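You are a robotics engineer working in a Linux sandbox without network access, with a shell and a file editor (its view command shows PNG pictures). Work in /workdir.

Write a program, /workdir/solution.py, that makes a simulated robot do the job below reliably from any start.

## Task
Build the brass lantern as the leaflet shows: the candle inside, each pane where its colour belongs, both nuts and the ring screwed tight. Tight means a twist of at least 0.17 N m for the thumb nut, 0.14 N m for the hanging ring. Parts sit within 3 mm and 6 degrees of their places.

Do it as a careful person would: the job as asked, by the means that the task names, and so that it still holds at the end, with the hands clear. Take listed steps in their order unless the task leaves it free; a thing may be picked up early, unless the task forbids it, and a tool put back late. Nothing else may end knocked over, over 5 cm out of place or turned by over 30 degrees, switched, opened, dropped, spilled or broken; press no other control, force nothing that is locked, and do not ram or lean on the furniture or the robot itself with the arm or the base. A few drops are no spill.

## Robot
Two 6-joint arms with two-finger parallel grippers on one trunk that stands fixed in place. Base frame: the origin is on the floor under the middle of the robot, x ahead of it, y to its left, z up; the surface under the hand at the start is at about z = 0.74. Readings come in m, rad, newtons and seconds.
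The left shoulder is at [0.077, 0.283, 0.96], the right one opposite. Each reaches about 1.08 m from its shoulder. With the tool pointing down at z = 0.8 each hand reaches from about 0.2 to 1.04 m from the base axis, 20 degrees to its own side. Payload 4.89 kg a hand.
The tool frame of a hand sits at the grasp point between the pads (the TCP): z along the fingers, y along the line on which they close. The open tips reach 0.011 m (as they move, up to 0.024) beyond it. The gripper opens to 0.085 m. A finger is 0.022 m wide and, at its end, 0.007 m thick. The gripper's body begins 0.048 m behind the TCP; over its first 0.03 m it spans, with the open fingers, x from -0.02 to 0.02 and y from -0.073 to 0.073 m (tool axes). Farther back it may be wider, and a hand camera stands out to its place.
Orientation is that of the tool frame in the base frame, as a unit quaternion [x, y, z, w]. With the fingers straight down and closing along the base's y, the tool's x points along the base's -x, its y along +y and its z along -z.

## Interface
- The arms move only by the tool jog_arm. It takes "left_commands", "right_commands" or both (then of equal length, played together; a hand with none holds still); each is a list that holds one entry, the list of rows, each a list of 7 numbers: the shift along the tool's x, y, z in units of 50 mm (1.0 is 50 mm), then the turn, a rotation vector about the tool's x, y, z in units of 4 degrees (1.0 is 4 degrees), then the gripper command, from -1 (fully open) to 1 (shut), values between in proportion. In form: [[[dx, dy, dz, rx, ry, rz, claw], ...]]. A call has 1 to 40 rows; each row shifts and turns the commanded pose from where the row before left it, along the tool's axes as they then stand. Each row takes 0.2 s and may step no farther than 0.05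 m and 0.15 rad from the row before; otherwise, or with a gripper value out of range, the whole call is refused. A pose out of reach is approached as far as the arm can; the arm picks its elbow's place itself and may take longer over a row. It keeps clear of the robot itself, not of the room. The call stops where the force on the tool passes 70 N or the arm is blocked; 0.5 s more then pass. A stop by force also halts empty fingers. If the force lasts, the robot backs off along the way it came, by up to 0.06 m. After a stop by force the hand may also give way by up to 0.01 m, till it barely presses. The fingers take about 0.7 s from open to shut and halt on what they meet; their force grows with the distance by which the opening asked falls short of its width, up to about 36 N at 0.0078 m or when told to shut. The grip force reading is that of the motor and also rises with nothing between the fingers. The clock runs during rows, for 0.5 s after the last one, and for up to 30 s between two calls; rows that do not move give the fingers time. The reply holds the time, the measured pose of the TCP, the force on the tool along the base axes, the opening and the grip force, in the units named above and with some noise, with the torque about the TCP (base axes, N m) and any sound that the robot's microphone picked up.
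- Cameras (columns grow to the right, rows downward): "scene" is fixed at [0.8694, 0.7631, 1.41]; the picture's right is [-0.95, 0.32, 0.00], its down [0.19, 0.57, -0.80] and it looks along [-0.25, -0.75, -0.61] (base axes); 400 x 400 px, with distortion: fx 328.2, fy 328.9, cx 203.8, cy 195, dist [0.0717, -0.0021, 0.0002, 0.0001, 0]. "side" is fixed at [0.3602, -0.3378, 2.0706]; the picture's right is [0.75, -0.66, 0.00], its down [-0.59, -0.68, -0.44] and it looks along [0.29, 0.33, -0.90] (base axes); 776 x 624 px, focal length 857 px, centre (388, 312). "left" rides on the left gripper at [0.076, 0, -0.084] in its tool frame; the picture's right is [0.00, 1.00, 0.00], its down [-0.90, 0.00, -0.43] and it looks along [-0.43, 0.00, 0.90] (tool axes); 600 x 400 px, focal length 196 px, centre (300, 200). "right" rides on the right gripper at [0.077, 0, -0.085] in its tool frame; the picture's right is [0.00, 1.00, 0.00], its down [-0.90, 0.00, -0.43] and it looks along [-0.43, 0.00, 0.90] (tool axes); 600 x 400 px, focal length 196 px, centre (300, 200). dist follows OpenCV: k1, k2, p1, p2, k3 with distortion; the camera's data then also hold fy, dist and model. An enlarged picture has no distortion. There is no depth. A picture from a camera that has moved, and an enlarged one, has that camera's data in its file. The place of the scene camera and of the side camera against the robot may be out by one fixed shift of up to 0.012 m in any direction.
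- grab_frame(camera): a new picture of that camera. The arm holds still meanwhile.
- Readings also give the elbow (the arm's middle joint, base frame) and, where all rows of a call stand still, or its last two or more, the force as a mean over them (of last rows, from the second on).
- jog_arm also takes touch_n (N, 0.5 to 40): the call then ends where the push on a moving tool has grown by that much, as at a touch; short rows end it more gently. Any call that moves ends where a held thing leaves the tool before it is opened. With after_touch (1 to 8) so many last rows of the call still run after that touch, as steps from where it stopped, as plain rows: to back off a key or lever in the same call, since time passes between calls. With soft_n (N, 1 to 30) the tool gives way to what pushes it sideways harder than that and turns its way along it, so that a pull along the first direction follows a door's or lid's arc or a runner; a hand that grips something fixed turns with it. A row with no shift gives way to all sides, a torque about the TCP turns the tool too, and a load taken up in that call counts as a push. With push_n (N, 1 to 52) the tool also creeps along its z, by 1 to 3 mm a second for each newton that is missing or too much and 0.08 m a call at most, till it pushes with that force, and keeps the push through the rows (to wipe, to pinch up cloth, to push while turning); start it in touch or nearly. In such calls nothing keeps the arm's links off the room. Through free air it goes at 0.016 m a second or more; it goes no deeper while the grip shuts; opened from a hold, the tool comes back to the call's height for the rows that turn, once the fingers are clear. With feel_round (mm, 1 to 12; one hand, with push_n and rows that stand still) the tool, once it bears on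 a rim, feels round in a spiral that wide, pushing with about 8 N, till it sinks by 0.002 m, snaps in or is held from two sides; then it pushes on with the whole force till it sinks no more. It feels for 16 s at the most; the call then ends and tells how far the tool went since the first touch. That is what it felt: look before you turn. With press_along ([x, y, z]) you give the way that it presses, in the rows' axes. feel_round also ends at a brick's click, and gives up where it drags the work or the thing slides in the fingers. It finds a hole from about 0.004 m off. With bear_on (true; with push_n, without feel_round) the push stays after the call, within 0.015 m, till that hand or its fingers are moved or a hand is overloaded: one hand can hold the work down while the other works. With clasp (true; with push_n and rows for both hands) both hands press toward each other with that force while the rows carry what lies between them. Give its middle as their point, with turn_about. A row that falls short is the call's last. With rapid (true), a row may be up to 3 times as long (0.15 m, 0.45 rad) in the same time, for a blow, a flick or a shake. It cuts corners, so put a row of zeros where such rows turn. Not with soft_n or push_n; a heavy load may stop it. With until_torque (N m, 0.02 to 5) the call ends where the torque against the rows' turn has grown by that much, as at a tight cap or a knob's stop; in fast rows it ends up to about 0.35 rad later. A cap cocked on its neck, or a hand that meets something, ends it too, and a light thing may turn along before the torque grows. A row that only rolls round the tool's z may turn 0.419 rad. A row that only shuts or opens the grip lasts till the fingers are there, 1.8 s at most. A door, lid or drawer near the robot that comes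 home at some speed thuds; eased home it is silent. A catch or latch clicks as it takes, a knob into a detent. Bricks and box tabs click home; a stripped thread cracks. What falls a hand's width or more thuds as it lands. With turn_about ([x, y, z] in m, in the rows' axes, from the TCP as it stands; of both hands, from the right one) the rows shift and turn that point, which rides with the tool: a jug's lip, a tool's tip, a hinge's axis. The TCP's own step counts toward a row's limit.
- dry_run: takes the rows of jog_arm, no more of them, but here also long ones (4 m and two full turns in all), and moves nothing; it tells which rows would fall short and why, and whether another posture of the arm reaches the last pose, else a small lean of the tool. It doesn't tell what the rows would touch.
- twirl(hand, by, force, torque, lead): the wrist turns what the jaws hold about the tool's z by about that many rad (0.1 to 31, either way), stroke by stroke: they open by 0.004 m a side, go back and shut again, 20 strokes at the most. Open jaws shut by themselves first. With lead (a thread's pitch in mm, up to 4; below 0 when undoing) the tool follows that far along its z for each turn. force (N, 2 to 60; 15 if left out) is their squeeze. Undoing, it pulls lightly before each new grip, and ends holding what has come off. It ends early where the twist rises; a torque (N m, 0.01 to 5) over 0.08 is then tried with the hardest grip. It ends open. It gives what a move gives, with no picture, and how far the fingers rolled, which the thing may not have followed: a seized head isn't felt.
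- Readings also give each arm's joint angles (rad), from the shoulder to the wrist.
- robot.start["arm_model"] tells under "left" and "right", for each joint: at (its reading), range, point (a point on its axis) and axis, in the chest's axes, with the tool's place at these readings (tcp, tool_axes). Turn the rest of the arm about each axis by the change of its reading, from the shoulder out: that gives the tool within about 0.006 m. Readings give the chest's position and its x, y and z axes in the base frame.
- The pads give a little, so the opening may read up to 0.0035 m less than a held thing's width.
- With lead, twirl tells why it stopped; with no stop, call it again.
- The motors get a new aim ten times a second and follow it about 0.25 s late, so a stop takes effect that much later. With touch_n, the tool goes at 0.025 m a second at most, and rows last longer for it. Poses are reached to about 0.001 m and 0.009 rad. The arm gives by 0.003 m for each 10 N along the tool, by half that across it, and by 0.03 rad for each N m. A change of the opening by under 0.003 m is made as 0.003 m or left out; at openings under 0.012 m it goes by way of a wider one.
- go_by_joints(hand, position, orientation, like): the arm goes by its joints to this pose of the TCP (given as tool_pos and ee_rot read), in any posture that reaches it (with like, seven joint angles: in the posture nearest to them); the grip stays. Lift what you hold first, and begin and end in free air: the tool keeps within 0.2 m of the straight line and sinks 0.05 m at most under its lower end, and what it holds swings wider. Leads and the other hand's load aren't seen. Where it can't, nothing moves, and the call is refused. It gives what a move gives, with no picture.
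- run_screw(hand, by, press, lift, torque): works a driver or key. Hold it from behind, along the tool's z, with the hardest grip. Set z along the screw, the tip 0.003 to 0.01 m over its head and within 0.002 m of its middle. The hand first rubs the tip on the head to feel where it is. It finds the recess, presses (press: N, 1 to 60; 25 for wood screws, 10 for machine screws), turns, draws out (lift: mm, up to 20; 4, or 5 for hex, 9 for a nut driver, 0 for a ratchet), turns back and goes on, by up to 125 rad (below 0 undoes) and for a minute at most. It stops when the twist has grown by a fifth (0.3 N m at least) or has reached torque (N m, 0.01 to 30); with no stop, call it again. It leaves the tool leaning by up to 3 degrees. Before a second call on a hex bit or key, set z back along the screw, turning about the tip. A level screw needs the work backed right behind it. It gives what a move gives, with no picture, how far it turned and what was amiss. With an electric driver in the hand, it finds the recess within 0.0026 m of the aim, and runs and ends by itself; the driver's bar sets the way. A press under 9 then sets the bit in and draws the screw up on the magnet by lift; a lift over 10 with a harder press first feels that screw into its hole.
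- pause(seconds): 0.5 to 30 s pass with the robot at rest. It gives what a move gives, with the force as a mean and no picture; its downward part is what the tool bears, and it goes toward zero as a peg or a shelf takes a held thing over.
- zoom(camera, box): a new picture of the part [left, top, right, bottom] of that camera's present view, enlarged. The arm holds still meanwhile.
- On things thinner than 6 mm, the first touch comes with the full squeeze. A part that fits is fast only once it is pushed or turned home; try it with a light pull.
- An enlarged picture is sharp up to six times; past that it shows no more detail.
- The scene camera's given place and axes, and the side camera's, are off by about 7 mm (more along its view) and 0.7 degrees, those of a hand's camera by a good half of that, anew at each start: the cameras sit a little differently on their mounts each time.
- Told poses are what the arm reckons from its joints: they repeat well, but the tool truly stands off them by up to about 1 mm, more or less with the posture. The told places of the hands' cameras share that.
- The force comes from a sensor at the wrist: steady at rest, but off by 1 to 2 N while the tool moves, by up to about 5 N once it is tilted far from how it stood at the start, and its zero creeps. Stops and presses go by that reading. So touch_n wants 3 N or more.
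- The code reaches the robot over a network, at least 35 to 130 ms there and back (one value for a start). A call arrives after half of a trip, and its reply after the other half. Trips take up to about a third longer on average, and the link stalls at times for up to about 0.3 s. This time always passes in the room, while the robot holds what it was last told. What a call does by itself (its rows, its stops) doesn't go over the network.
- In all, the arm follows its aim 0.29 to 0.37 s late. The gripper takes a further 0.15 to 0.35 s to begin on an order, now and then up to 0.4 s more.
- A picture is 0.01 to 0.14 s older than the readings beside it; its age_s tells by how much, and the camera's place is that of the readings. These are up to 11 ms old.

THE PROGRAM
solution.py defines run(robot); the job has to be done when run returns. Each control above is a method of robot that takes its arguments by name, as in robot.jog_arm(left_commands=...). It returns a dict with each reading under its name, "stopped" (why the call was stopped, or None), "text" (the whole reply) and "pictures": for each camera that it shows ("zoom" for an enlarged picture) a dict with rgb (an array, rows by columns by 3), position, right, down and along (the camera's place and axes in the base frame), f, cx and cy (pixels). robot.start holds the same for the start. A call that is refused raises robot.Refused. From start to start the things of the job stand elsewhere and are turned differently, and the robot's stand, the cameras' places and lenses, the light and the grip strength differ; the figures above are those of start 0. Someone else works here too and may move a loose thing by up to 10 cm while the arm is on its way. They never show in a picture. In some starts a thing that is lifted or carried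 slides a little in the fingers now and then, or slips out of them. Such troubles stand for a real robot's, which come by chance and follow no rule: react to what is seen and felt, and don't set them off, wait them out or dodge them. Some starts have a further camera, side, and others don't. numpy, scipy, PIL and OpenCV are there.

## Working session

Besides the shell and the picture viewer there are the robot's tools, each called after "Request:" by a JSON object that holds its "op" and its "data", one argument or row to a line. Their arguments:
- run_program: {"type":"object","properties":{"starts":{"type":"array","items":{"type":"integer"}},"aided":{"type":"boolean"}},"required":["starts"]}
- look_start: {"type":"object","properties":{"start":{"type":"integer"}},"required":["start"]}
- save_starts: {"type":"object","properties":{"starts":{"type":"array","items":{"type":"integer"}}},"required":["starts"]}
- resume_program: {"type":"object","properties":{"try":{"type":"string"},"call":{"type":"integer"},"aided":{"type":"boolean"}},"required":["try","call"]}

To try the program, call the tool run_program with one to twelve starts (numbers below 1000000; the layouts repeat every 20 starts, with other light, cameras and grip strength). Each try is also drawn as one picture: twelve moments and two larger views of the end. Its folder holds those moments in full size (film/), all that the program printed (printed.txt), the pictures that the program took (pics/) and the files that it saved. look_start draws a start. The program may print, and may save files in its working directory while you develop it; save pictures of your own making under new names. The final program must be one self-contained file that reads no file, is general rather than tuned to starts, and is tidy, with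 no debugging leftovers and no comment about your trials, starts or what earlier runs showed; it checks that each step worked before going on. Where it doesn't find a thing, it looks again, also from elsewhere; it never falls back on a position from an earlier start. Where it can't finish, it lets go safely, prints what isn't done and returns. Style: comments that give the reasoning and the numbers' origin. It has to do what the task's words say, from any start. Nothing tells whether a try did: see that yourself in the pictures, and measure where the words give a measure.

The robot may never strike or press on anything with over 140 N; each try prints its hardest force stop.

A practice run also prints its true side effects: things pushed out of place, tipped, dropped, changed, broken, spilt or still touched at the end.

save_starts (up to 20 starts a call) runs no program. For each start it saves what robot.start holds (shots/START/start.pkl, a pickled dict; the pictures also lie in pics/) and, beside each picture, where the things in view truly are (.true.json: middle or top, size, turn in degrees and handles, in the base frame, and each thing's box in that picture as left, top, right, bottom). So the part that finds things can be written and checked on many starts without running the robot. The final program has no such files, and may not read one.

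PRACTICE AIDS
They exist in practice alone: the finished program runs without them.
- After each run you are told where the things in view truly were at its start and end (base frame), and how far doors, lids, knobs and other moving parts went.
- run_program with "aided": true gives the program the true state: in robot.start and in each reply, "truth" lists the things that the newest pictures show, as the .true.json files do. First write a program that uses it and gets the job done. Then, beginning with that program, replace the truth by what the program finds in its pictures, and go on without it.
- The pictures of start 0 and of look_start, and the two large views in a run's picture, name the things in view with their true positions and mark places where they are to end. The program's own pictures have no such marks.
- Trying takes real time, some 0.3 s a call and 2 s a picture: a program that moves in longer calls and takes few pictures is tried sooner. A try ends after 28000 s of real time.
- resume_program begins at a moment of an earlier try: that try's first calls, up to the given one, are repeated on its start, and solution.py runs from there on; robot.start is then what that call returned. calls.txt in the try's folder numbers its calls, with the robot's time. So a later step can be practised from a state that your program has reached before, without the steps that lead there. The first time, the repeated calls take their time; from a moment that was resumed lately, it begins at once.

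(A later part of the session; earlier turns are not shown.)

```bash
cd /workdir; mkdir -p v tools; cat > tools/summ.py <<'E'
import pickle, json, glob, numpy as np
for s in range(20):
    d=pickle.load(open(f'shots/{s}/start.pkl','rb'))
    th={}
    for f in glob.glob(f'shots/{s}/pics/*.true.json'):
        for t in json.load(open(f))['things']:
            th[(t['name'],tuple(t['centre']))]=t
    print('=====',s, list(d['pictures']), d['left_tool_pos'], d['right_tool_pos'], d['chest position'], 'scene', d['pictures']['scene']['position'], d['pictures']['scene']['f'], d['pictures']['scene']['rgb'].shape, 'side', d['pictures']['side']['position'] if 'side' in d['pictures'] else None)
    for k,t in sorted(th.items()):
        print('  ',t['name'],t['centre'],t['size'],t['yaw'],t['tilt'],t['foot_top_z'])
E
python3 tools/summ.py
```

```text
===== 0 ['scene', 'right', 'left', 'side'] [0.6075, 0.3513, 1.0439] [0.5874, -0.2066, 1.0126] [0.0, 0.0001, 0.9599] scene [0.8694 0.7631 1.41  ] 328.2 (400, 400, 3) side [ 0.3602 -0.3378  2.0706]
   blue pane [0.858, -0.199, 0.802] [0.048, 0.004, 0.108] -91.0 0 [0.748, 0.856]
   blue pane [0.874, 0.194, 0.802] [0.048, 0.004, 0.108] -89.0 0 [0.748, 0.856]
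   green pane [0.856, -0.274, 0.802] [0.048, 0.004, 0.108] -91.0 0 [0.748, 0.856]
   green pane [0.871, 0.344, 0.802] [0.048, 0.004, 0.108] -89.0 0 [0.748, 0.856]
   hanging ring [0.898, 0.062, 0.748] [0.039, 0.026, 0.048] -114.0 106 [0.729, 0.767]
   lantern frame [0.698, 0.14, 0.814] [0.176, 0.135, 0.148] 59.0 0 [0.74, 0.888]
   lantern roof [0.705, -0.167, 0.781] [0.182, 0.118, 0.082] 165.0 0 [0.74, 0.822]
   pane rack [0.858, -0.199, 0.753] [0.22, 0.06, 0.026] -91.0 0 [0.74, 0.766]
   pane rack [0.873, 0.269, 0.753] [0.22, 0.06, 0.026] -89.0 0 [0.74, 0.766]
   pillar candle [0.751, 0.328, 0.776] [0.034, 0.034, 0.072] 124.0 0 [0.74, 0.812]
   red pane [0.859, -0.124, 0.802] [0.048, 0.004, 0.108] -91.0 0 [0.748, 0.856]
   red pane [0.873, 0.269, 0.802] [0.048, 0.004, 0.108] -89.0 0 [0.748, 0.856]
   thumb nut [0.602, 0.369, 0.755] [0.025, 0.025, 0.03] -162.0 0 [0.74, 0.77]
   thumb nut [0.658, 0.33, 0.755] [0.025, 0.025, 0.03] -31.0 0 [0.74, 0.77]
===== 1 ['scene', 'right', 'left', 'side'] [0.6229, 0.2832, 1.0893] [0.588, -0.1847, 1.0554] [-0.0, -0.0001, 0.96] scene [0.1832 0.9975 1.5216] 539.8 (400, 400, 3) side [0.4868 0.052  1.7541]
   blue pane [0.805, -0.178, 0.802] [0.048, 0.004, 0.108] -73.0 0 [0.748, 0.856]
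   blue pane [0.808, 0.202, 0.802] [0.048, 0.004, 0.108] -69.0 0 [0.748, 0.856]
   green pane [0.754, 0.342, 0.802] [0.048, 0.004, 0.108] -69.0 0 [0.748, 0.856]
   green pane [0.827, -0.25, 0.802] [0.048, 0.004, 0.108] -73.0 0 [0.748, 0.856]
   hanging ring [0.639, -0.097, 0.748] [0.039, 0.026, 0.048] 99.0 106 [0.729, 0.767]
   lantern frame [0.689, 0.058, 0.814] [0.176, 0.135, 0.148] 4.0 0 [0.74, 0.888]
   lantern roof [0.632, -0.198, 0.781] [0.182, 0.118, 0.082] 179.0 0 [0.74, 0.822]
   pane rack [0.781, 0.272, 0.753] [0.22, 0.06, 0.026] -69.0 0 [0.74, 0.766]
   pane rack [0.805, -0.178, 0.753] [0.22, 0.06, 0.026] -73.0 0 [0.74, 0.766]
   pillar candle [0.538, 0.215, 0.776] [0.034, 0.034, 0.072] 173.0 0 [0.74, 0.812]
   red pane [0.781, 0.272, 0.802] [0.048, 0.004, 0.108] -69.0 0 [0.748, 0.856]
   red pane [0.783, -0.107, 0.802] [0.048, 0.004, 0.108] -73.0 0 [0.748, 0.856]
   thumb nut [0.609, 0.207, 0.755] [0.025, 0.025, 0.03] 0.0 0 [0.74, 0.77]
   thumb nut [0.655, 0.407, 0.755] [0.025, 0.025, 0.03] -156.0 0 [0.74, 0.77]
===== 2 ['scene', 'right', 'left', 'side'] [0.5039, 0.3663, 0.9999] [0.5446, -0.1301, 1.1022] [0.0, 0.0, 0.9599] scene [0.4901 0.6634 1.5405] 383.4 (400, 400, 3) side [0.3831 0.1306 1.8131]
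   blue pane [0.693, 0.296, 0.802] [0.048, 0.004, 0.108] -55.0 0 [0.748, 0.856]
   blue pane [0.724, -0.103, 0.802] [0.048, 0.004, 0.108] -95.0 0 [0.748, 0.856]
   green pane [0.607, 0.419, 0.802] [0.048, 0.004, 0.108] -55.0 0 [0.748, 0.856]
   green pane [0.718, -0.178, 0.802] [0.048, 0.004, 0.108] -95.0 0 [0.748, 0.856]
   hanging ring [0.631, -0.117, 0.748] [0.039, 0.026, 0.048] -76.0 106 [0.729, 0.767]
   lantern frame [0.542, 0.104, 0.814] [0.176, 0.135, 0.148] 158.0 0 [0.74, 0.888]
   lantern roof [0.634, -0.367, 0.781] [0.182, 0.118, 0.082] -98.0 0 [0.74, 0.822]
   pane rack [0.65, 0.357, 0.753] [0.22, 0.06, 0.026] -55.0 0 [0.74, 0.766]
   pane rack [0.724, -0.103, 0.753] [0.22, 0.06, 0.026] -95.0 0 [0.74, 0.766]
   pillar candle [0.748, 0.199, 0.776] [0.034, 0.034, 0.072] 179.0 0 [0.74, 0.812]
   red pane [0.65, 0.357, 0.802] [0.048, 0.004, 0.108] -55.0 0 [0.748, 0.856]
   red pane [0.731, -0.029, 0.802] [0.048, 0.004, 0.108] -95.0 0 [0.748, 0.856]
   thumb nut [0.446, 0.378, 0.755] [0.025, 0.025, 0.03] -94.0 0 [0.74, 0.77]
   thumb nut [0.76, 0.143, 0.755] [0.025, 0.025, 0.03] -74.0 0 [0.74, 0.77]
===== 3 ['scene', 'right', 'left', 'side'] [0.6699, 0.3265, 1.0212] [0.4966, -0.2598, 1.0734] [-0.0, 0.0, 0.9601] scene [ 0.5239 -0.6281  1.4702] 411.6 (400, 400, 3) side [ 0.5568 -0.0985  1.7599]
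   blue pane [0.727, 0.233, 0.802] [0.048, 0.004, 0.108] -102.0 0 [0.748, 0.856]
   blue pane [0.846, -0.265, 0.802] [0.048, 0.004, 0.108] -68.0 0 [0.748, 0.856]
   green pane [0.759, 0.38, 0.802] [0.048, 0.004, 0.108] -102.0 0 [0.748, 0.856]
   green pane [0.874, -0.335, 0.802] [0.048, 0.004, 0.108] -68.0 0 [0.748, 0.856]
   hanging ring [0.626, -0.05, 0.748] [0.039, 0.026, 0.048] 13.0 106 [0.729, 0.767]
   lantern frame [0.805, 0.003, 0.814] [0.176, 0.135, 0.148] -91.0 0 [0.74, 0.888]
   lantern roof [0.664, -0.298, 0.781] [0.182, 0.118, 0.082] -119.0 0 [0.74, 0.822]
   pane rack [0.743, 0.307, 0.753] [0.22, 0.06, 0.026] -102.0 0 [0.74, 0.766]
   pillar candle [0.615, 0.066, 0.776] [0.034, 0.034, 0.072] -38.0 0 [0.74, 0.812]
   red pane [0.743, 0.307, 0.802] [0.048, 0.004, 0.108] -102.0 0 [0.748, 0.856]
   red pane [0.818, -0.195, 0.802] [0.048, 0.004, 0.108] -68.0 0 [0.748, 0.856]
   thumb nut [0.617, 0.151, 0.755] [0.025, 0.025, 0.03] 112.0 0 [0.74, 0.77]
   thumb nut [0.85, 0.148, 0.755] [0.025, 0.025, 0.03] -96.0 0 [0.74, 0.77]
===== 4 ['scene', 'right', 'left', 'side'] [0.684, 0.3854, 1.0619] [0.6027, -0.2809, 1.0026] [-0.0001, 0.0, 0.9599] scene [0.2974 0.349  1.6152] 357.6 (400, 400, 3) side [0.7973 0.0583 1.7777]
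   blue pane [0.836, 0.273, 0.802] [0.048, 0.004, 0.108] -69.0 0 [0.748, 0.856]
   blue pane [0.851, -0.239, 0.802] [0.048, 0.004, 0.108] -104.0 0 [0.748, 0.856]
   green pane [0.784, 0.413, 0.802] [0.048, 0.004, 0.108] -69.0 0 [0.748, 0.856]
   green pane [0.832, -0.312, 0.802] [0.048, 0.004, 0.108] -104.0 0 [0.748, 0.856]
   hanging ring [0.693, 0.002, 0.748] [0.039, 0.026, 0.048] 68.0 106 [0.729, 0.767]
   lantern frame [0.819, 0.024, 0.814] [0.176, 0.135, 0.148] -90.0 0 [0.74, 0.888]
   lantern roof [0.68, -0.27, 0.781] [0.182, 0.118, 0.082] -177.0 0 [0.74, 0.822]
   pane rack [0.81, 0.343, 0.753] [0.22, 0.06, 0.026] -69.0 0 [0.74, 0.766]
   pane rack [0.851, -0.239, 0.753] [0.22, 0.06, 0.026] -104.0 0 [0.74, 0.766]
   pillar candle [0.681, 0.07, 0.776] [0.034, 0.034, 0.072] 149.0 0 [0.74, 0.812]
   red pane [0.81, 0.343, 0.802] [0.048, 0.004, 0.108] -69.0 0 [0.748, 0.856]
   red pane [0.869, -0.166, 0.802] [0.048, 0.004, 0.108] -104.0 0 [0.748, 0.856]
   thumb nut [0.653, 0.145, 0.755] [0.025, 0.025, 0.03] -22.0 0 [0.74, 0.77]
   thumb nut [0.926, 0.276, 0.755] [0.025, 0.025, 0.03] 15.0 0 [0.74, 0.77]
===== 5 ['scene', 'right', 'left', 'side'] [0.5231, 0.2018, 1.0516] [0.5303, -0.1823, 1.0905] [0.0001, 0.0, 0.96] scene [ 0.5588 -0.5797  1.6513] 393.6 (400, 400, 3) side [0.4446 0.1164 1.7514]
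   blue pane [0.676, 0.146, 0.802] [0.048, 0.004, 0.108] -110.0 0 [0.748, 0.856]
   blue pane [0.756, -0.289, 0.802] [0.048, 0.004, 0.108] -94.0 0 [0.748, 0.856]
   green pane [0.728, 0.287, 0.802] [0.048, 0.004, 0.108] -110.0 0 [0.748, 0.856]
   green pane [0.751, -0.364, 0.802] [0.048, 0.004, 0.108] -94.0 0 [0.748, 0.856]
   hanging ring [0.777, -0.461, 0.748] [0.039, 0.026, 0.048] 62.0 106 [0.729, 0.767]
   lantern frame [0.721, -0.056, 0.814] [0.176, 0.135, 0.148] -70.0 0 [0.74, 0.888]
   lantern roof [0.612, -0.311, 0.781] [0.182, 0.118, 0.082] -82.0 0 [0.74, 0.822]
   pane rack [0.702, 0.216, 0.753] [0.22, 0.06, 0.026] -110.0 0 [0.74, 0.766]
   pane rack [0.756, -0.289, 0.753] [0.22, 0.06, 0.026] -94.0 0 [0.74, 0.766]
   pillar candle [0.541, -0.091, 0.776] [0.034, 0.034, 0.072] -68.0 0 [0.74, 0.812]
   red pane [0.702, 0.216, 0.802] [0.048, 0.004, 0.108] -110.0 0 [0.748, 0.856]
   red pane [0.761, -0.214, 0.802] [0.048, 0.004, 0.108] -94.0 0 [0.748, 0.856]
   thumb nut [0.538, -0.035, 0.755] [0.025, 0.025, 0.03] 111.0 0 [0.74, 0.77]
   thumb nut [0.859, 0.226, 0.755] [0.025, 0.025, 0.03] 161.0 0 [0.74, 0.77]
===== 6 ['scene', 'right', 'left', 'side'] [0.5436, 0.2861, 1.1057] [0.6372, -0.2436, 1.0678] [-0.0001, -0.0, 0.9602] scene [ 0.2441 -0.6715  1.4283] 485.0 (400, 400, 3) side [0.3491 0.0457 1.7963]
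   blue pane [0.687, 0.155, 0.802] [0.048, 0.004, 0.108] -68.0 0 [0.748, 0.856]
   blue pane [0.723, -0.267, 0.802] [0.048, 0.004, 0.108] -95.0 0 [0.748, 0.856]
   green pane [0.63, 0.294, 0.802] [0.048, 0.004, 0.108] -68.0 0 [0.748, 0.856]
   green pane [0.716, -0.341, 0.802] [0.048, 0.004, 0.108] -95.0 0 [0.748, 0.856]
   hanging ring [0.524, -0.142, 0.748] [0.039, 0.026, 0.048] -99.0 106 [0.729, 0.767]
   lantern frame [0.641, -0.008, 0.814] [0.176, 0.135, 0.148] 99.0 0 [0.74, 0.888]
   lantern roof [0.56, -0.354, 0.781] [0.182, 0.118, 0.082] 95.0 0 [0.74, 0.822]
   leaflet [0.915, -0.069, 0.873] [0.42, 0.193, 0.265] -79.0 0 [0.74, 1.005]
   pane rack [0.658, 0.225, 0.753] [0.22, 0.06, 0.026] -68.0 0 [0.74, 0.766]
   pane rack [0.723, -0.267, 0.753] [0.22, 0.06, 0.026] -95.0 0 [0.74, 0.766]
   pillar candle [0.481, 0.182, 0.776] [0.034, 0.034, 0.072] 6.0 0 [0.74, 0.812]
   red pane [0.658, 0.225, 0.802] [0.048, 0.004, 0.108] -68.0 0 [0.748, 0.856]
   red pane [0.73, -0.192, 0.802] [0.048, 0.004, 0.108] -95.0 0 [0.748, 0.856]
   thumb nut [0.5, 0.028, 0.755] [0.025, 0.025, 0.03] -107.0 0 [0.74, 0.77]
   thumb nut [0.598, 0.418, 0.755] [0.025, 0.025, 0.03] 159.0 0 [0.74, 0.77]
===== 7 ['scene', 'right', 'left', 'side'] [0.6308, 0.2514, 1.0864] [0.6517, -0.2846, 1.0677] [-0.0001, -0.0002, 0.96] scene [ 0.9415 -0.4786  1.6131] 380.5 (400, 400, 3) side [0.4659 0.0114 1.775 ]
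   blue pane [0.792, 0.235, 0.802] [0.048, 0.004, 0.108] -68.0 0 [0.748, 0.856]
   blue pane [0.803, -0.285, 0.802] [0.048, 0.004, 0.108] -71.0 0 [0.748, 0.856]
   green pane [0.736, 0.375, 0.802] [0.048, 0.004, 0.108] -68.0 0 [0.748, 0.856]
   green pane [0.827, -0.356, 0.802] [0.048, 0.004, 0.108] -71.0 0 [0.748, 0.856]
   hanging ring [0.691, -0.136, 0.748] [0.039, 0.026, 0.048] -86.0 106 [0.729, 0.767]
   lantern frame [0.696, -0.002, 0.814] [0.176, 0.135, 0.148] 2.0 0 [0.74, 0.888]
   lantern roof [0.578, -0.343, 0.781] [0.182, 0.118, 0.082] 77.0 0 [0.74, 0.822]
   pane rack [0.764, 0.305, 0.753] [0.22, 0.06, 0.026] -68.0 0 [0.74, 0.766]
   pane rack [0.803, -0.285, 0.753] [0.22, 0.06, 0.026] -71.0 0 [0.74, 0.766]
   pillar candle [0.542, -0.102, 0.776] [0.034, 0.034, 0.072] -44.0 0 [0.74, 0.812]
   red pane [0.764, 0.305, 0.802] [0.048, 0.004, 0.108] -68.0 0 [0.748, 0.856]
   red pane [0.779, -0.214, 0.802] [0.048, 0.004, 0.108] -71.0 0 [0.748, 0.856]
   thumb nut [0.659, 0.242, 0.755] [0.025, 0.025, 0.03] -59.0 0 [0.74, 0.77]
   thumb nut [0.782, 0.125, 0.755] [0.025, 0.025, 0.03] -38.0 0 [0.74, 0.77]
===== 8 ['scene', 'right', 'left', 'side'] [0.5628, 0.3102, 1.0113] [0.6332, -0.2978, 1.0962] [0.0001, -0.0, 0.9601] scene [1.0497 0.4332 1.5815] 347.1 (400, 400, 3) side [0.4587 0.2114 1.7033]
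   blue pane [0.867, 0.204, 0.802] [0.048, 0.004, 0.108] -111.0 0 [0.748, 0.856]
   blue pane [0.923, -0.145, 0.802] [0.048, 0.004, 0.108] -83.0 0 [0.748, 0.856]
   green pane [0.92, 0.345, 0.802] [0.048, 0.004, 0.108] -111.0 0 [0.748, 0.856]
   green pane [0.933, -0.22, 0.802] [0.048, 0.004, 0.108] -83.0 0 [0.748, 0.856]
   hanging ring [0.894, 0.005, 0.748] [0.039, 0.026, 0.048] -1.0 106 [0.729, 0.767]
   lantern frame [0.747, 0.015, 0.814] [0.176, 0.135, 0.148] 23.0 0 [0.74, 0.888]
   lantern roof [0.738, -0.245, 0.781] [0.182, 0.118, 0.082] -68.0 0 [0.74, 0.822]
   pane rack [0.894, 0.275, 0.753] [0.22, 0.06, 0.026] -111.0 0 [0.74, 0.766]
   pillar candle [0.79, 0.15, 0.776] [0.034, 0.034, 0.072] 98.0 0 [0.74, 0.812]
   red pane [0.894, 0.275, 0.802] [0.048, 0.004, 0.108] -111.0 0 [0.748, 0.856]
   red pane [0.914, -0.071, 0.802] [0.048, 0.004, 0.108] -83.0 0 [0.748, 0.856]
   thumb nut [0.616, 0.23, 0.755] [0.025, 0.025, 0.03] 145.0 0 [0.74, 0.77]
   thumb nut [0.682, 0.222, 0.755] [0.025, 0.025, 0.03] -119.0 0 [0.74, 0.77]
===== 9 ['scene', 'right', 'left', 'side'] [0.5383, 0.3858, 1.0624] [0.5568, -0.0659, 1.0922] [-0.0, 0.0001, 0.9601] scene [ 0.3017 -0.5285  1.3942] 393.2 (400, 400, 3) side [0.7362 0.0888 1.8401]
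   blue pane [0.757, -0.155, 0.802] [0.048, 0.004, 0.108] -95.0 0 [0.748, 0.856]
   blue pane [0.804, 0.352, 0.802] [0.048, 0.004, 0.108] -85.0 0 [0.748, 0.856]
   green pane [0.751, -0.23, 0.802] [0.048, 0.004, 0.108] -95.0 0 [0.748, 0.856]
   green pane [0.79, 0.502, 0.802] [0.048, 0.004, 0.108] -85.0 0 [0.748, 0.856]
   hanging ring [0.828, 0.148, 0.748] [0.039, 0.026, 0.048] 133.0 106 [0.729, 0.767]
   lantern frame [0.626, 0.16, 0.814] [0.176, 0.135, 0.148] -87.0 0 [0.74, 0.888]
   lantern roof [0.608, -0.139, 0.781] [0.182, 0.118, 0.082] 65.0 0 [0.74, 0.822]
   pane rack [0.757, -0.155, 0.753] [0.22, 0.06, 0.026] -95.0 0 [0.74, 0.766]
   pane rack [0.797, 0.427, 0.753] [0.22, 0.06, 0.026] -85.0 0 [0.74, 0.766]
   pillar candle [0.524, 0.315, 0.776] [0.034, 0.034, 0.072] 77.0 0 [0.74, 0.812]
   red pane [0.763, -0.081, 0.802] [0.048, 0.004, 0.108] -95.0 0 [0.748, 0.856]
   red pane [0.797, 0.427, 0.802] [0.048, 0.004, 0.108] -85.0 0 [0.748, 0.856]
   thumb nut [0.778, 0.61, 0.755] [0.025, 0.025, 0.03] 23.0 0 [0.74, 0.77]
   thumb nut [0.822, 0.246, 0.755] [0.025, 0.025, 0.03] -174.0 0 [0.74, 0.77]
===== 10 ['scene', 'right', 'left', 'side'] [0.6233, 0.2474, 1.0774] [0.5707, -0.2978, 1.0841] [0.0, -0.0001, 0.9601] scene [0.7007 0.7059 1.3574] 417.2 (400, 400, 3) side [ 0.4572 -0.1304  1.74  ]
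   blue pane [0.754, 0.203, 0.802] [0.048, 0.004, 0.108] -82.0 0 [0.748, 0.856]
   blue pane [0.845, -0.197, 0.802] [0.048, 0.004, 0.108] -101.0 0 [0.748, 0.856]
   green pane [0.733, 0.351, 0.802] [0.048, 0.004, 0.108] -82.0 0 [0.748, 0.856]
   green pane [0.831, -0.271, 0.802] [0.048, 0.004, 0.108] -101.0 0 [0.748, 0.856]
   hanging ring [0.734, -0.081, 0.748] [0.039, 0.026, 0.048] -157.0 106 [0.729, 0.767]
   lantern frame [0.798, 0.062, 0.814] [0.176, 0.135, 0.148] 8.0 0 [0.74, 0.888]
   lantern roof [0.613, -0.334, 0.781] [0.182, 0.118, 0.082] 97.0 0 [0.74, 0.822]
   pane rack [0.744, 0.277, 0.753] [0.22, 0.06, 0.026] -82.0 0 [0.74, 0.766]
   pane rack [0.845, -0.197, 0.753] [0.22, 0.06, 0.026] -101.0 0 [0.74, 0.766]
   pillar candle [0.601, -0.019, 0.776] [0.034, 0.034, 0.072] -1.0 0 [0.74, 0.812]
   red pane [0.744, 0.277, 0.802] [0.048, 0.004, 0.108] -82.0 0 [0.748, 0.856]
   red pane [0.86, -0.124, 0.802] [0.048, 0.004, 0.108] -101.0 0 [0.748, 0.856]
   thumb nut [0.56, 0.135, 0.755] [0.025, 0.025, 0.03] 137.0 0 [0.74, 0.77]
   thumb nut [0.66, -0.08, 0.755] [0.025, 0.025, 0.03] 164.0 0 [0.74, 0.77]
===== 11 ['scene', 'right', 'left', 'side'] [0.5426, 0.2524, 1.1058] [0.5806, -0.2097, 1.0505] [-0.0, 0.0002, 0.9599] scene [0.2255 1.002  1.5294] 539.8 (400, 400, 3) side [0.4713 0.0533 1.7251]
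   blue pane [0.864, 0.321, 0.802] [0.048, 0.004, 0.108] -101.0 0 [0.748, 0.856]
   blue pane [0.874, -0.157, 0.802] [0.048, 0.004, 0.108] -111.0 0 [0.748, 0.856]
   green pane [0.846, -0.227, 0.802] [0.048, 0.004, 0.108] -111.0 0 [0.748, 0.856]
   green pane [0.894, 0.468, 0.802] [0.048, 0.004, 0.108] -101.0 0 [0.748, 0.856]
   hanging ring [0.704, 0.305, 0.748] [0.039, 0.026, 0.048] 153.0 106 [0.729, 0.767]
   lantern frame [0.756, 0.108, 0.814] [0.176, 0.135, 0.148] -130.0 0 [0.74, 0.888]
   lantern roof [0.698, -0.165, 0.781] [0.182, 0.118, 0.082] 76.0 0 [0.74, 0.822]
   pane rack [0.874, -0.157, 0.753] [0.22, 0.06, 0.026] -111.0 0 [0.74, 0.766]
   pillar candle [0.591, 0.077, 0.776] [0.034, 0.034, 0.072] 111.0 0 [0.74, 0.812]
   red pane [0.879, 0.395, 0.802] [0.048, 0.004, 0.108] -101.0 0 [0.748, 0.856]
   red pane [0.901, -0.087, 0.802] [0.048, 0.004, 0.108] -111.0 0 [0.748, 0.856]
   thumb nut [0.604, 0.231, 0.755] [0.025, 0.025, 0.03] -22.0 0 [0.74, 0.77]
   thumb nut [0.906, 0.054, 0.755] [0.025, 0.025, 0.03] -121.0 0 [0.74, 0.77]
===== 12 ['scene', 'right', 'left', 'side'] [0.6283, 0.2997, 1.0526] [0.5211, -0.2077, 0.9986] [0.0001, 0.0001, 0.96] scene [ 0.9799 -0.5852  1.4312] 375.5 (400, 400, 3) side [ 0.3712 -0.8894  1.6559]
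   blue pane [0.707, -0.261, 0.802] [0.048, 0.004, 0.108] -79.0 0 [0.748, 0.856]
   blue pane [0.77, 0.251, 0.802] [0.048, 0.004, 0.108] -99.0 0 [0.748, 0.856]
   green pane [0.721, -0.335, 0.802] [0.048, 0.004, 0.108] -79.0 0 [0.748, 0.856]
   green pane [0.793, 0.399, 0.802] [0.048, 0.004, 0.108] -99.0 0 [0.748, 0.856]
   hanging ring [0.738, -0.096, 0.748] [0.039, 0.026, 0.048] 114.0 106 [0.729, 0.767]
   lantern frame [0.691, 0.047, 0.814] [0.176, 0.135, 0.148] -88.0 0 [0.74, 0.888]
   lantern roof [0.565, -0.214, 0.781] [0.182, 0.118, 0.082] 94.0 0 [0.74, 0.822]
   pane rack [0.707, -0.261, 0.753] [0.22, 0.06, 0.026] -79.0 0 [0.74, 0.766]
   pane rack [0.782, 0.325, 0.753] [0.22, 0.06, 0.026] -99.0 0 [0.74, 0.766]
   pillar candle [0.568, 0.022, 0.776] [0.034, 0.034, 0.072] 98.0 0 [0.74, 0.812]
   red pane [0.693, -0.187, 0.802] [0.048, 0.004, 0.108] -79.0 0 [0.748, 0.856]
   red pane [0.782, 0.325, 0.802] [0.048, 0.004, 0.108] -99.0 0 [0.748, 0.856]
   thumb nut [0.572, 0.144, 0.755] [0.025, 0.025, 0.03] 101.0 0 [0.74, 0.77]
   thumb nut [0.68, 0.331, 0.755] [0.025, 0.025, 0.03] -100.0 0 [0.74, 0.77]
===== 13 ['scene', 'right', 'left', 'side'] [0.6312, 0.4087, 1.0726] [0.5415, -0.14, 1.092] [0.0001, -0.0, 0.9601] scene [0.1992 0.6669 1.3889] 409.8 (400, 400, 3) side [ 0.3928 -0.1895  1.8165]
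   blue pane [0.632, 0.183, 0.802] [0.048, 0.004, 0.108] -91.0 0 [0.748, 0.856]
   blue pane [0.712, -0.224, 0.802] [0.048, 0.004, 0.108] -87.0 0 [0.748, 0.856]
   green pane [0.634, 0.333, 0.802] [0.048, 0.004, 0.108] -91.0 0 [0.748, 0.856]
   green pane [0.716, -0.299, 0.802] [0.048, 0.004, 0.108] -87.0 0 [0.748, 0.856]
   hanging ring [0.446, -0.003, 0.748] [0.039, 0.026, 0.048] 37.0 106 [0.729, 0.767]
   lantern frame [0.61, 0.029, 0.814] [0.176, 0.135, 0.148] 18.0 0 [0.74, 0.888]
   lantern roof [0.506, -0.388, 0.781] [0.182, 0.118, 0.082] 37.0 0 [0.74, 0.822]
   pane rack [0.633, 0.258, 0.753] [0.22, 0.06, 0.026] -91.0 0 [0.74, 0.766]
   pane rack [0.712, -0.224, 0.753] [0.22, 0.06, 0.026] -87.0 0 [0.74, 0.766]
   pillar candle [0.538, 0.22, 0.776] [0.034, 0.034, 0.072] 96.0 0 [0.74, 0.812]
   red pane [0.633, 0.258, 0.802] [0.048, 0.004, 0.108] -91.0 0 [0.748, 0.856]
   red pane [0.708, -0.149, 0.802] [0.048, 0.004, 0.108] -87.0 0 [0.748, 0.856]
   thumb nut [0.503, 0.294, 0.755] [0.025, 0.025, 0.03] -167.0 0 [0.74, 0.77]
   thumb nut [0.807, 0.267, 0.755] [0.025, 0.025, 0.03] 87.0 0 [0.74, 0.77]
===== 14 ['scene', 'right', 'left', 'side'] [0.5509, 0.2857, 1.0377] [0.6009, -0.152, 1.051] [0.0001, -0.0001, 0.9602] scene [0.8534 0.4755 1.6764] 386.3 (400, 400, 3) side [ 0.2044 -0.0686  1.8256]
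   blue pane [0.74, -0.097, 0.802] [0.048, 0.004, 0.108] -78.0 0 [0.748, 0.856]
   blue pane [0.759, 0.246, 0.802] [0.048, 0.004, 0.108] -74.0 0 [0.748, 0.856]
   green pane [0.716, 0.39, 0.802] [0.048, 0.004, 0.108] -74.0 0 [0.748, 0.856]
   green pane [0.756, -0.17, 0.802] [0.048, 0.004, 0.108] -78.0 0 [0.748, 0.856]
   hanging ring [0.546, -0.026, 0.748] [0.039, 0.026, 0.048] -97.0 106 [0.729, 0.767]
   lantern frame [0.514, 0.117, 0.814] [0.176, 0.135, 0.148] -171.0 0 [0.74, 0.888]
   lantern roof [0.685, -0.394, 0.781] [0.182, 0.118, 0.082] 56.0 0 [0.74, 0.822]
   leaflet [0.924, 0.021, 0.873] [0.42, 0.193, 0.265] -93.0 0 [0.74, 1.005]
   pane rack [0.738, 0.318, 0.753] [0.22, 0.06, 0.026] -74.0 0 [0.74, 0.766]
   pane rack [0.74, -0.097, 0.753] [0.22, 0.06, 0.026] -78.0 0 [0.74, 0.766]
   pillar candle [0.632, 0.239, 0.776] [0.034, 0.034, 0.072] 122.0 0 [0.74, 0.812]
   red pane [0.724, -0.023, 0.802] [0.048, 0.004, 0.108] -78.0 0 [0.748, 0.856]
   red pane [0.738, 0.318, 0.802] [0.048, 0.004, 0.108] -74.0 0 [0.748, 0.856]
   thumb nut [0.562, 0.237, 0.755] [0.025, 0.025, 0.03] -98.0 0 [0.74, 0.77]
   thumb nut [0.604, 0.302, 0.755] [0.025, 0.025, 0.03] -3.0 0 [0.74, 0.77]
===== 15 ['scene', 'right', 'left', 'side'] [0.6064, 0.3473, 1.0956] [0.6667, -0.2106, 1.059] [-0.0, 0.0, 0.9601] scene [ 0.9651 -0.4381  1.5278] 396.0 (400, 400, 3) side [ 0.3362 -0.0285  1.7182]
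   blue pane [0.728, 0.244, 0.802] [0.048, 0.004, 0.108] -94.0 0 [0.748, 0.856]
   blue pane [0.749, -0.149, 0.802] [0.048, 0.004, 0.108] -78.0 0 [0.748, 0.856]
   green pane [0.739, 0.393, 0.802] [0.048, 0.004, 0.108] -94.0 0 [0.748, 0.856]
   green pane [0.765, -0.222, 0.802] [0.048, 0.004, 0.108] -78.0 0 [0.748, 0.856]
   hanging ring [0.587, -0.041, 0.748] [0.039, 0.026, 0.048] -43.0 106 [0.729, 0.767]
   lantern frame [0.593, 0.124, 0.814] [0.176, 0.135, 0.148] -85.0 0 [0.74, 0.888]
   lantern roof [0.561, -0.276, 0.781] [0.182, 0.118, 0.082] 173.0 0 [0.74, 0.822]
   pane rack [0.734, 0.319, 0.753] [0.22, 0.06, 0.026] -94.0 0 [0.74, 0.766]
   pane rack [0.749, -0.149, 0.753] [0.22, 0.06, 0.026] -78.0 0 [0.74, 0.766]
   pillar candle [0.767, 0.069, 0.776] [0.034, 0.034, 0.072] 164.0 0 [0.74, 0.812]
   red pane [0.734, -0.075, 0.802] [0.048, 0.004, 0.108] -78.0 0 [0.748, 0.856]
   red pane [0.734, 0.319, 0.802] [0.048, 0.004, 0.108] -94.0 0 [0.748, 0.856]
   thumb nut [0.595, 0.252, 0.755] [0.025, 0.025, 0.03] 99.0 0 [0.74, 0.77]
   thumb nut [0.611, 0.305, 0.755] [0.025, 0.025, 0.03] 51.0 0 [0.74, 0.77]
===== 16 ['scene', 'right', 'left', 'side'] [0.5426, 0.1406, 1.0825] [0.6877, -0.2941, 1.0485] [-0.0, -0.0, 0.9598] scene [0.8358 0.4625 1.6178] 357.7 (400, 400, 3) side [0.3628 0.2531 2.0636]
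   blue pane [0.838, -0.284, 0.802] [0.048, 0.004, 0.108] -106.0 0 [0.748, 0.856]
   blue pane [0.855, 0.171, 0.802] [0.048, 0.004, 0.108] -95.0 0 [0.748, 0.856]
   green pane [0.817, -0.356, 0.802] [0.048, 0.004, 0.108] -106.0 0 [0.748, 0.856]
   green pane [0.869, 0.32, 0.802] [0.048, 0.004, 0.108] -95.0 0 [0.748, 0.856]
   hanging ring [0.867, -0.117, 0.748] [0.039, 0.026, 0.048] -144.0 106 [0.729, 0.767]
   lantern frame [0.777, 0.049, 0.814] [0.176, 0.135, 0.148] -180.0 0 [0.74, 0.888]
   lantern roof [0.667, -0.368, 0.781] [0.182, 0.118, 0.082] -97.0 0 [0.74, 0.822]
   pane rack [0.838, -0.284, 0.753] [0.22, 0.06, 0.026] -106.0 0 [0.74, 0.766]
   pillar candle [0.636, 0.142, 0.776] [0.034, 0.034, 0.072] 12.0 0 [0.74, 0.812]
   red pane [0.858, -0.212, 0.802] [0.048, 0.004, 0.108] -106.0 0 [0.748, 0.856]
   red pane [0.862, 0.245, 0.802] [0.048, 0.004, 0.108] -95.0 0 [0.748, 0.856]
   thumb nut [0.621, 0.2, 0.755] [0.025, 0.025, 0.03] -120.0 0 [0.74, 0.77]
   thumb nut [0.714, -0.108, 0.755] [0.025, 0.025, 0.03] 88.0 0 [0.74, 0.77]
===== 17 ['scene', 'right', 'left', 'side'] [0.5831, 0.2884, 1.0076] [0.6022, -0.2521, 1.0982] [0.0, 0.0001, 0.9599] scene [ 0.7061 -0.8092  1.3831] 366.8 (400, 400, 3) side [ 0.4806 -0.4562  2.0741]
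   blue pane [0.698, 0.202, 0.802] [0.048, 0.004, 0.108] -122.0 0 [0.748, 0.856]
   blue pane [0.8, -0.277, 0.802] [0.048, 0.004, 0.108] -101.0 0 [0.748, 0.856]
   green pane [0.778, 0.329, 0.802] [0.048, 0.004, 0.108] -122.0 0 [0.748, 0.856]
   green pane [0.786, -0.351, 0.802] [0.048, 0.004, 0.108] -101.0 0 [0.748, 0.856]
   hanging ring [0.896, -0.005, 0.748] [0.039, 0.026, 0.048] -177.0 106 [0.729, 0.767]
   lantern frame [0.706, 0.015, 0.814] [0.176, 0.135, 0.148] 120.0 0 [0.74, 0.888]
   lantern roof [0.623, -0.396, 0.781] [0.182, 0.118, 0.082] -24.0 0 [0.74, 0.822]
   pane rack [0.738, 0.265, 0.753] [0.22, 0.06, 0.026] -122.0 0 [0.74, 0.766]
   pane rack [0.8, -0.277, 0.753] [0.22, 0.06, 0.026] -101.0 0 [0.74, 0.766]
   pillar candle [0.884, 0.167, 0.776] [0.034, 0.034, 0.072] 105.0 0 [0.74, 0.812]
   red pane [0.738, 0.265, 0.802] [0.048, 0.004, 0.108] -122.0 0 [0.748, 0.856]
   red pane [0.815, -0.204, 0.802] [0.048, 0.004, 0.108] -101.0 0 [0.748, 0.856]
   thumb nut [0.567, -0.018, 0.755] [0.025, 0.025, 0.03] -36.0 0 [0.74, 0.77]
   thumb nut [0.884, 0.062, 0.755] [0.025, 0.025, 0.03] -149.0 0 [0.74, 0.77]
===== 18 ['scene', 'right', 'left', 'side'] [0.6854, 0.3907, 1.0402] [0.5803, -0.2675, 1.0555] [0.0001, -0.0002, 0.96] scene [ 0.8802 -0.5027  1.562 ] 420.7 (400, 400, 3) side [0.4171 0.0729 1.7524]
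   blue pane [0.828, -0.225, 0.802] [0.048, 0.004, 0.108] -88.0 0 [0.748, 0.856]
   blue pane [0.855, 0.191, 0.802] [0.048, 0.004, 0.108] -80.0 0 [0.748, 0.856]
   green pane [0.829, 0.338, 0.802] [0.048, 0.004, 0.108] -80.0 0 [0.748, 0.856]
   green pane [0.831, -0.3, 0.802] [0.048, 0.004, 0.108] -88.0 0 [0.748, 0.856]
   hanging ring [0.642, -0.016, 0.748] [0.039, 0.026, 0.048] 125.0 106 [0.729, 0.767]
   lantern frame [0.798, 0.045, 0.814] [0.176, 0.135, 0.148] 178.0 0 [0.74, 0.888]
   lantern roof [0.635, -0.216, 0.781] [0.182, 0.118, 0.082] 41.0 0 [0.74, 0.822]
   pane rack [0.828, -0.225, 0.753] [0.22, 0.06, 0.026] -88.0 0 [0.74, 0.766]
   pane rack [0.842, 0.264, 0.753] [0.22, 0.06, 0.026] -80.0 0 [0.74, 0.766]
   pillar candle [0.722, 0.275, 0.776] [0.034, 0.034, 0.072] -7.0 0 [0.74, 0.812]
   red pane [0.824, -0.15, 0.802] [0.048, 0.004, 0.108] -88.0 0 [0.748, 0.856]
   red pane [0.842, 0.264, 0.802] [0.048, 0.004, 0.108] -80.0 0 [0.748, 0.856]
   thumb nut [0.583, 0.432, 0.755] [0.025, 0.025, 0.03] -8.0 0 [0.74, 0.77]
   thumb nut [0.696, 0.221, 0.755] [0.025, 0.025, 0.03] 54.0 0 [0.74, 0.77]
===== 19 ['scene', 'right', 'left', 'side'] [0.4736, 0.2994, 1.0999] [0.5524, -0.0947, 1.0174] [-0.0, -0.0, 0.96] scene [0.7798 0.5431 1.6672] 361.3 (400, 400, 3) side [ 0.0784 -0.0575  2.0933]
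   blue pane [0.651, -0.235, 0.802] [0.048, 0.004, 0.108] -108.0 0 [0.748, 0.856]
   blue pane [0.701, 0.245, 0.802] [0.048, 0.004, 0.108] -68.0 0 [0.748, 0.856]
   green pane [0.628, -0.306, 0.802] [0.048, 0.004, 0.108] -108.0 0 [0.748, 0.856]
   green pane [0.646, 0.385, 0.802] [0.048, 0.004, 0.108] -68.0 0 [0.748, 0.856]
   hanging ring [0.459, -0.085, 0.748] [0.039, 0.026, 0.048] -89.0 106 [0.729, 0.767]
   lantern frame [0.553, 0.074, 0.814] [0.176, 0.135, 0.148] 175.0 0 [0.74, 0.888]
   lantern roof [0.47, -0.205, 0.781] [0.182, 0.118, 0.082] 173.0 0 [0.74, 0.822]
   pane rack [0.651, -0.235, 0.753] [0.22, 0.06, 0.026] -108.0 0 [0.74, 0.766]
   pane rack [0.674, 0.315, 0.753] [0.22, 0.06, 0.026] -68.0 0 [0.74, 0.766]
   pillar candle [0.51, 0.235, 0.776] [0.034, 0.034, 0.072] -86.0 0 [0.74, 0.812]
   red pane [0.674, 0.315, 0.802] [0.048, 0.004, 0.108] -68.0 0 [0.748, 0.856]
   red pane [0.675, -0.164, 0.802] [0.048, 0.004, 0.108] -108.0 0 [0.748, 0.856]
   thumb nut [0.457, 0.189, 0.755] [0.025, 0.025, 0.03] 111.0 0 [0.74, 0.77]
   thumb nut [0.526, 0.426, 0.755] [0.025, 0.025, 0.03] 34.0 0 [0.74, 0.77]
```

```bash
cd /workdir; cat > tools/mont.py <<'E'
import pickle, cv2, numpy as np
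for cam,sc,cols in (('scene',1,5),('side',0.62,4)):
    ims=[]
    for s in range(20):
        d=pickle.load(open(f'shots/{s}/start.pkl','rb'))
        if cam in d['pictures']:
            im=d['pictures'][cam]['rgb'][...,::-1].copy()
            im=cv2.resize(im,(400,400) if cam=='scene' else (480,386),interpolation=cv2.INTER_AREA)
        else: im=np.zeros_like(ims[0])
        cv2.putText(im,str(s),(5,25),0,0.9,(0,255,255),2)
        ims.append(im)
    rows=[np.hstack(ims[i:i+cols]) for i in range(0,20,cols)]
    cv2.imwrite(f'v/m_{cam}.png',np.vstack(rows))
E
python3 tools/mont.py
```

```text
(no output)
```

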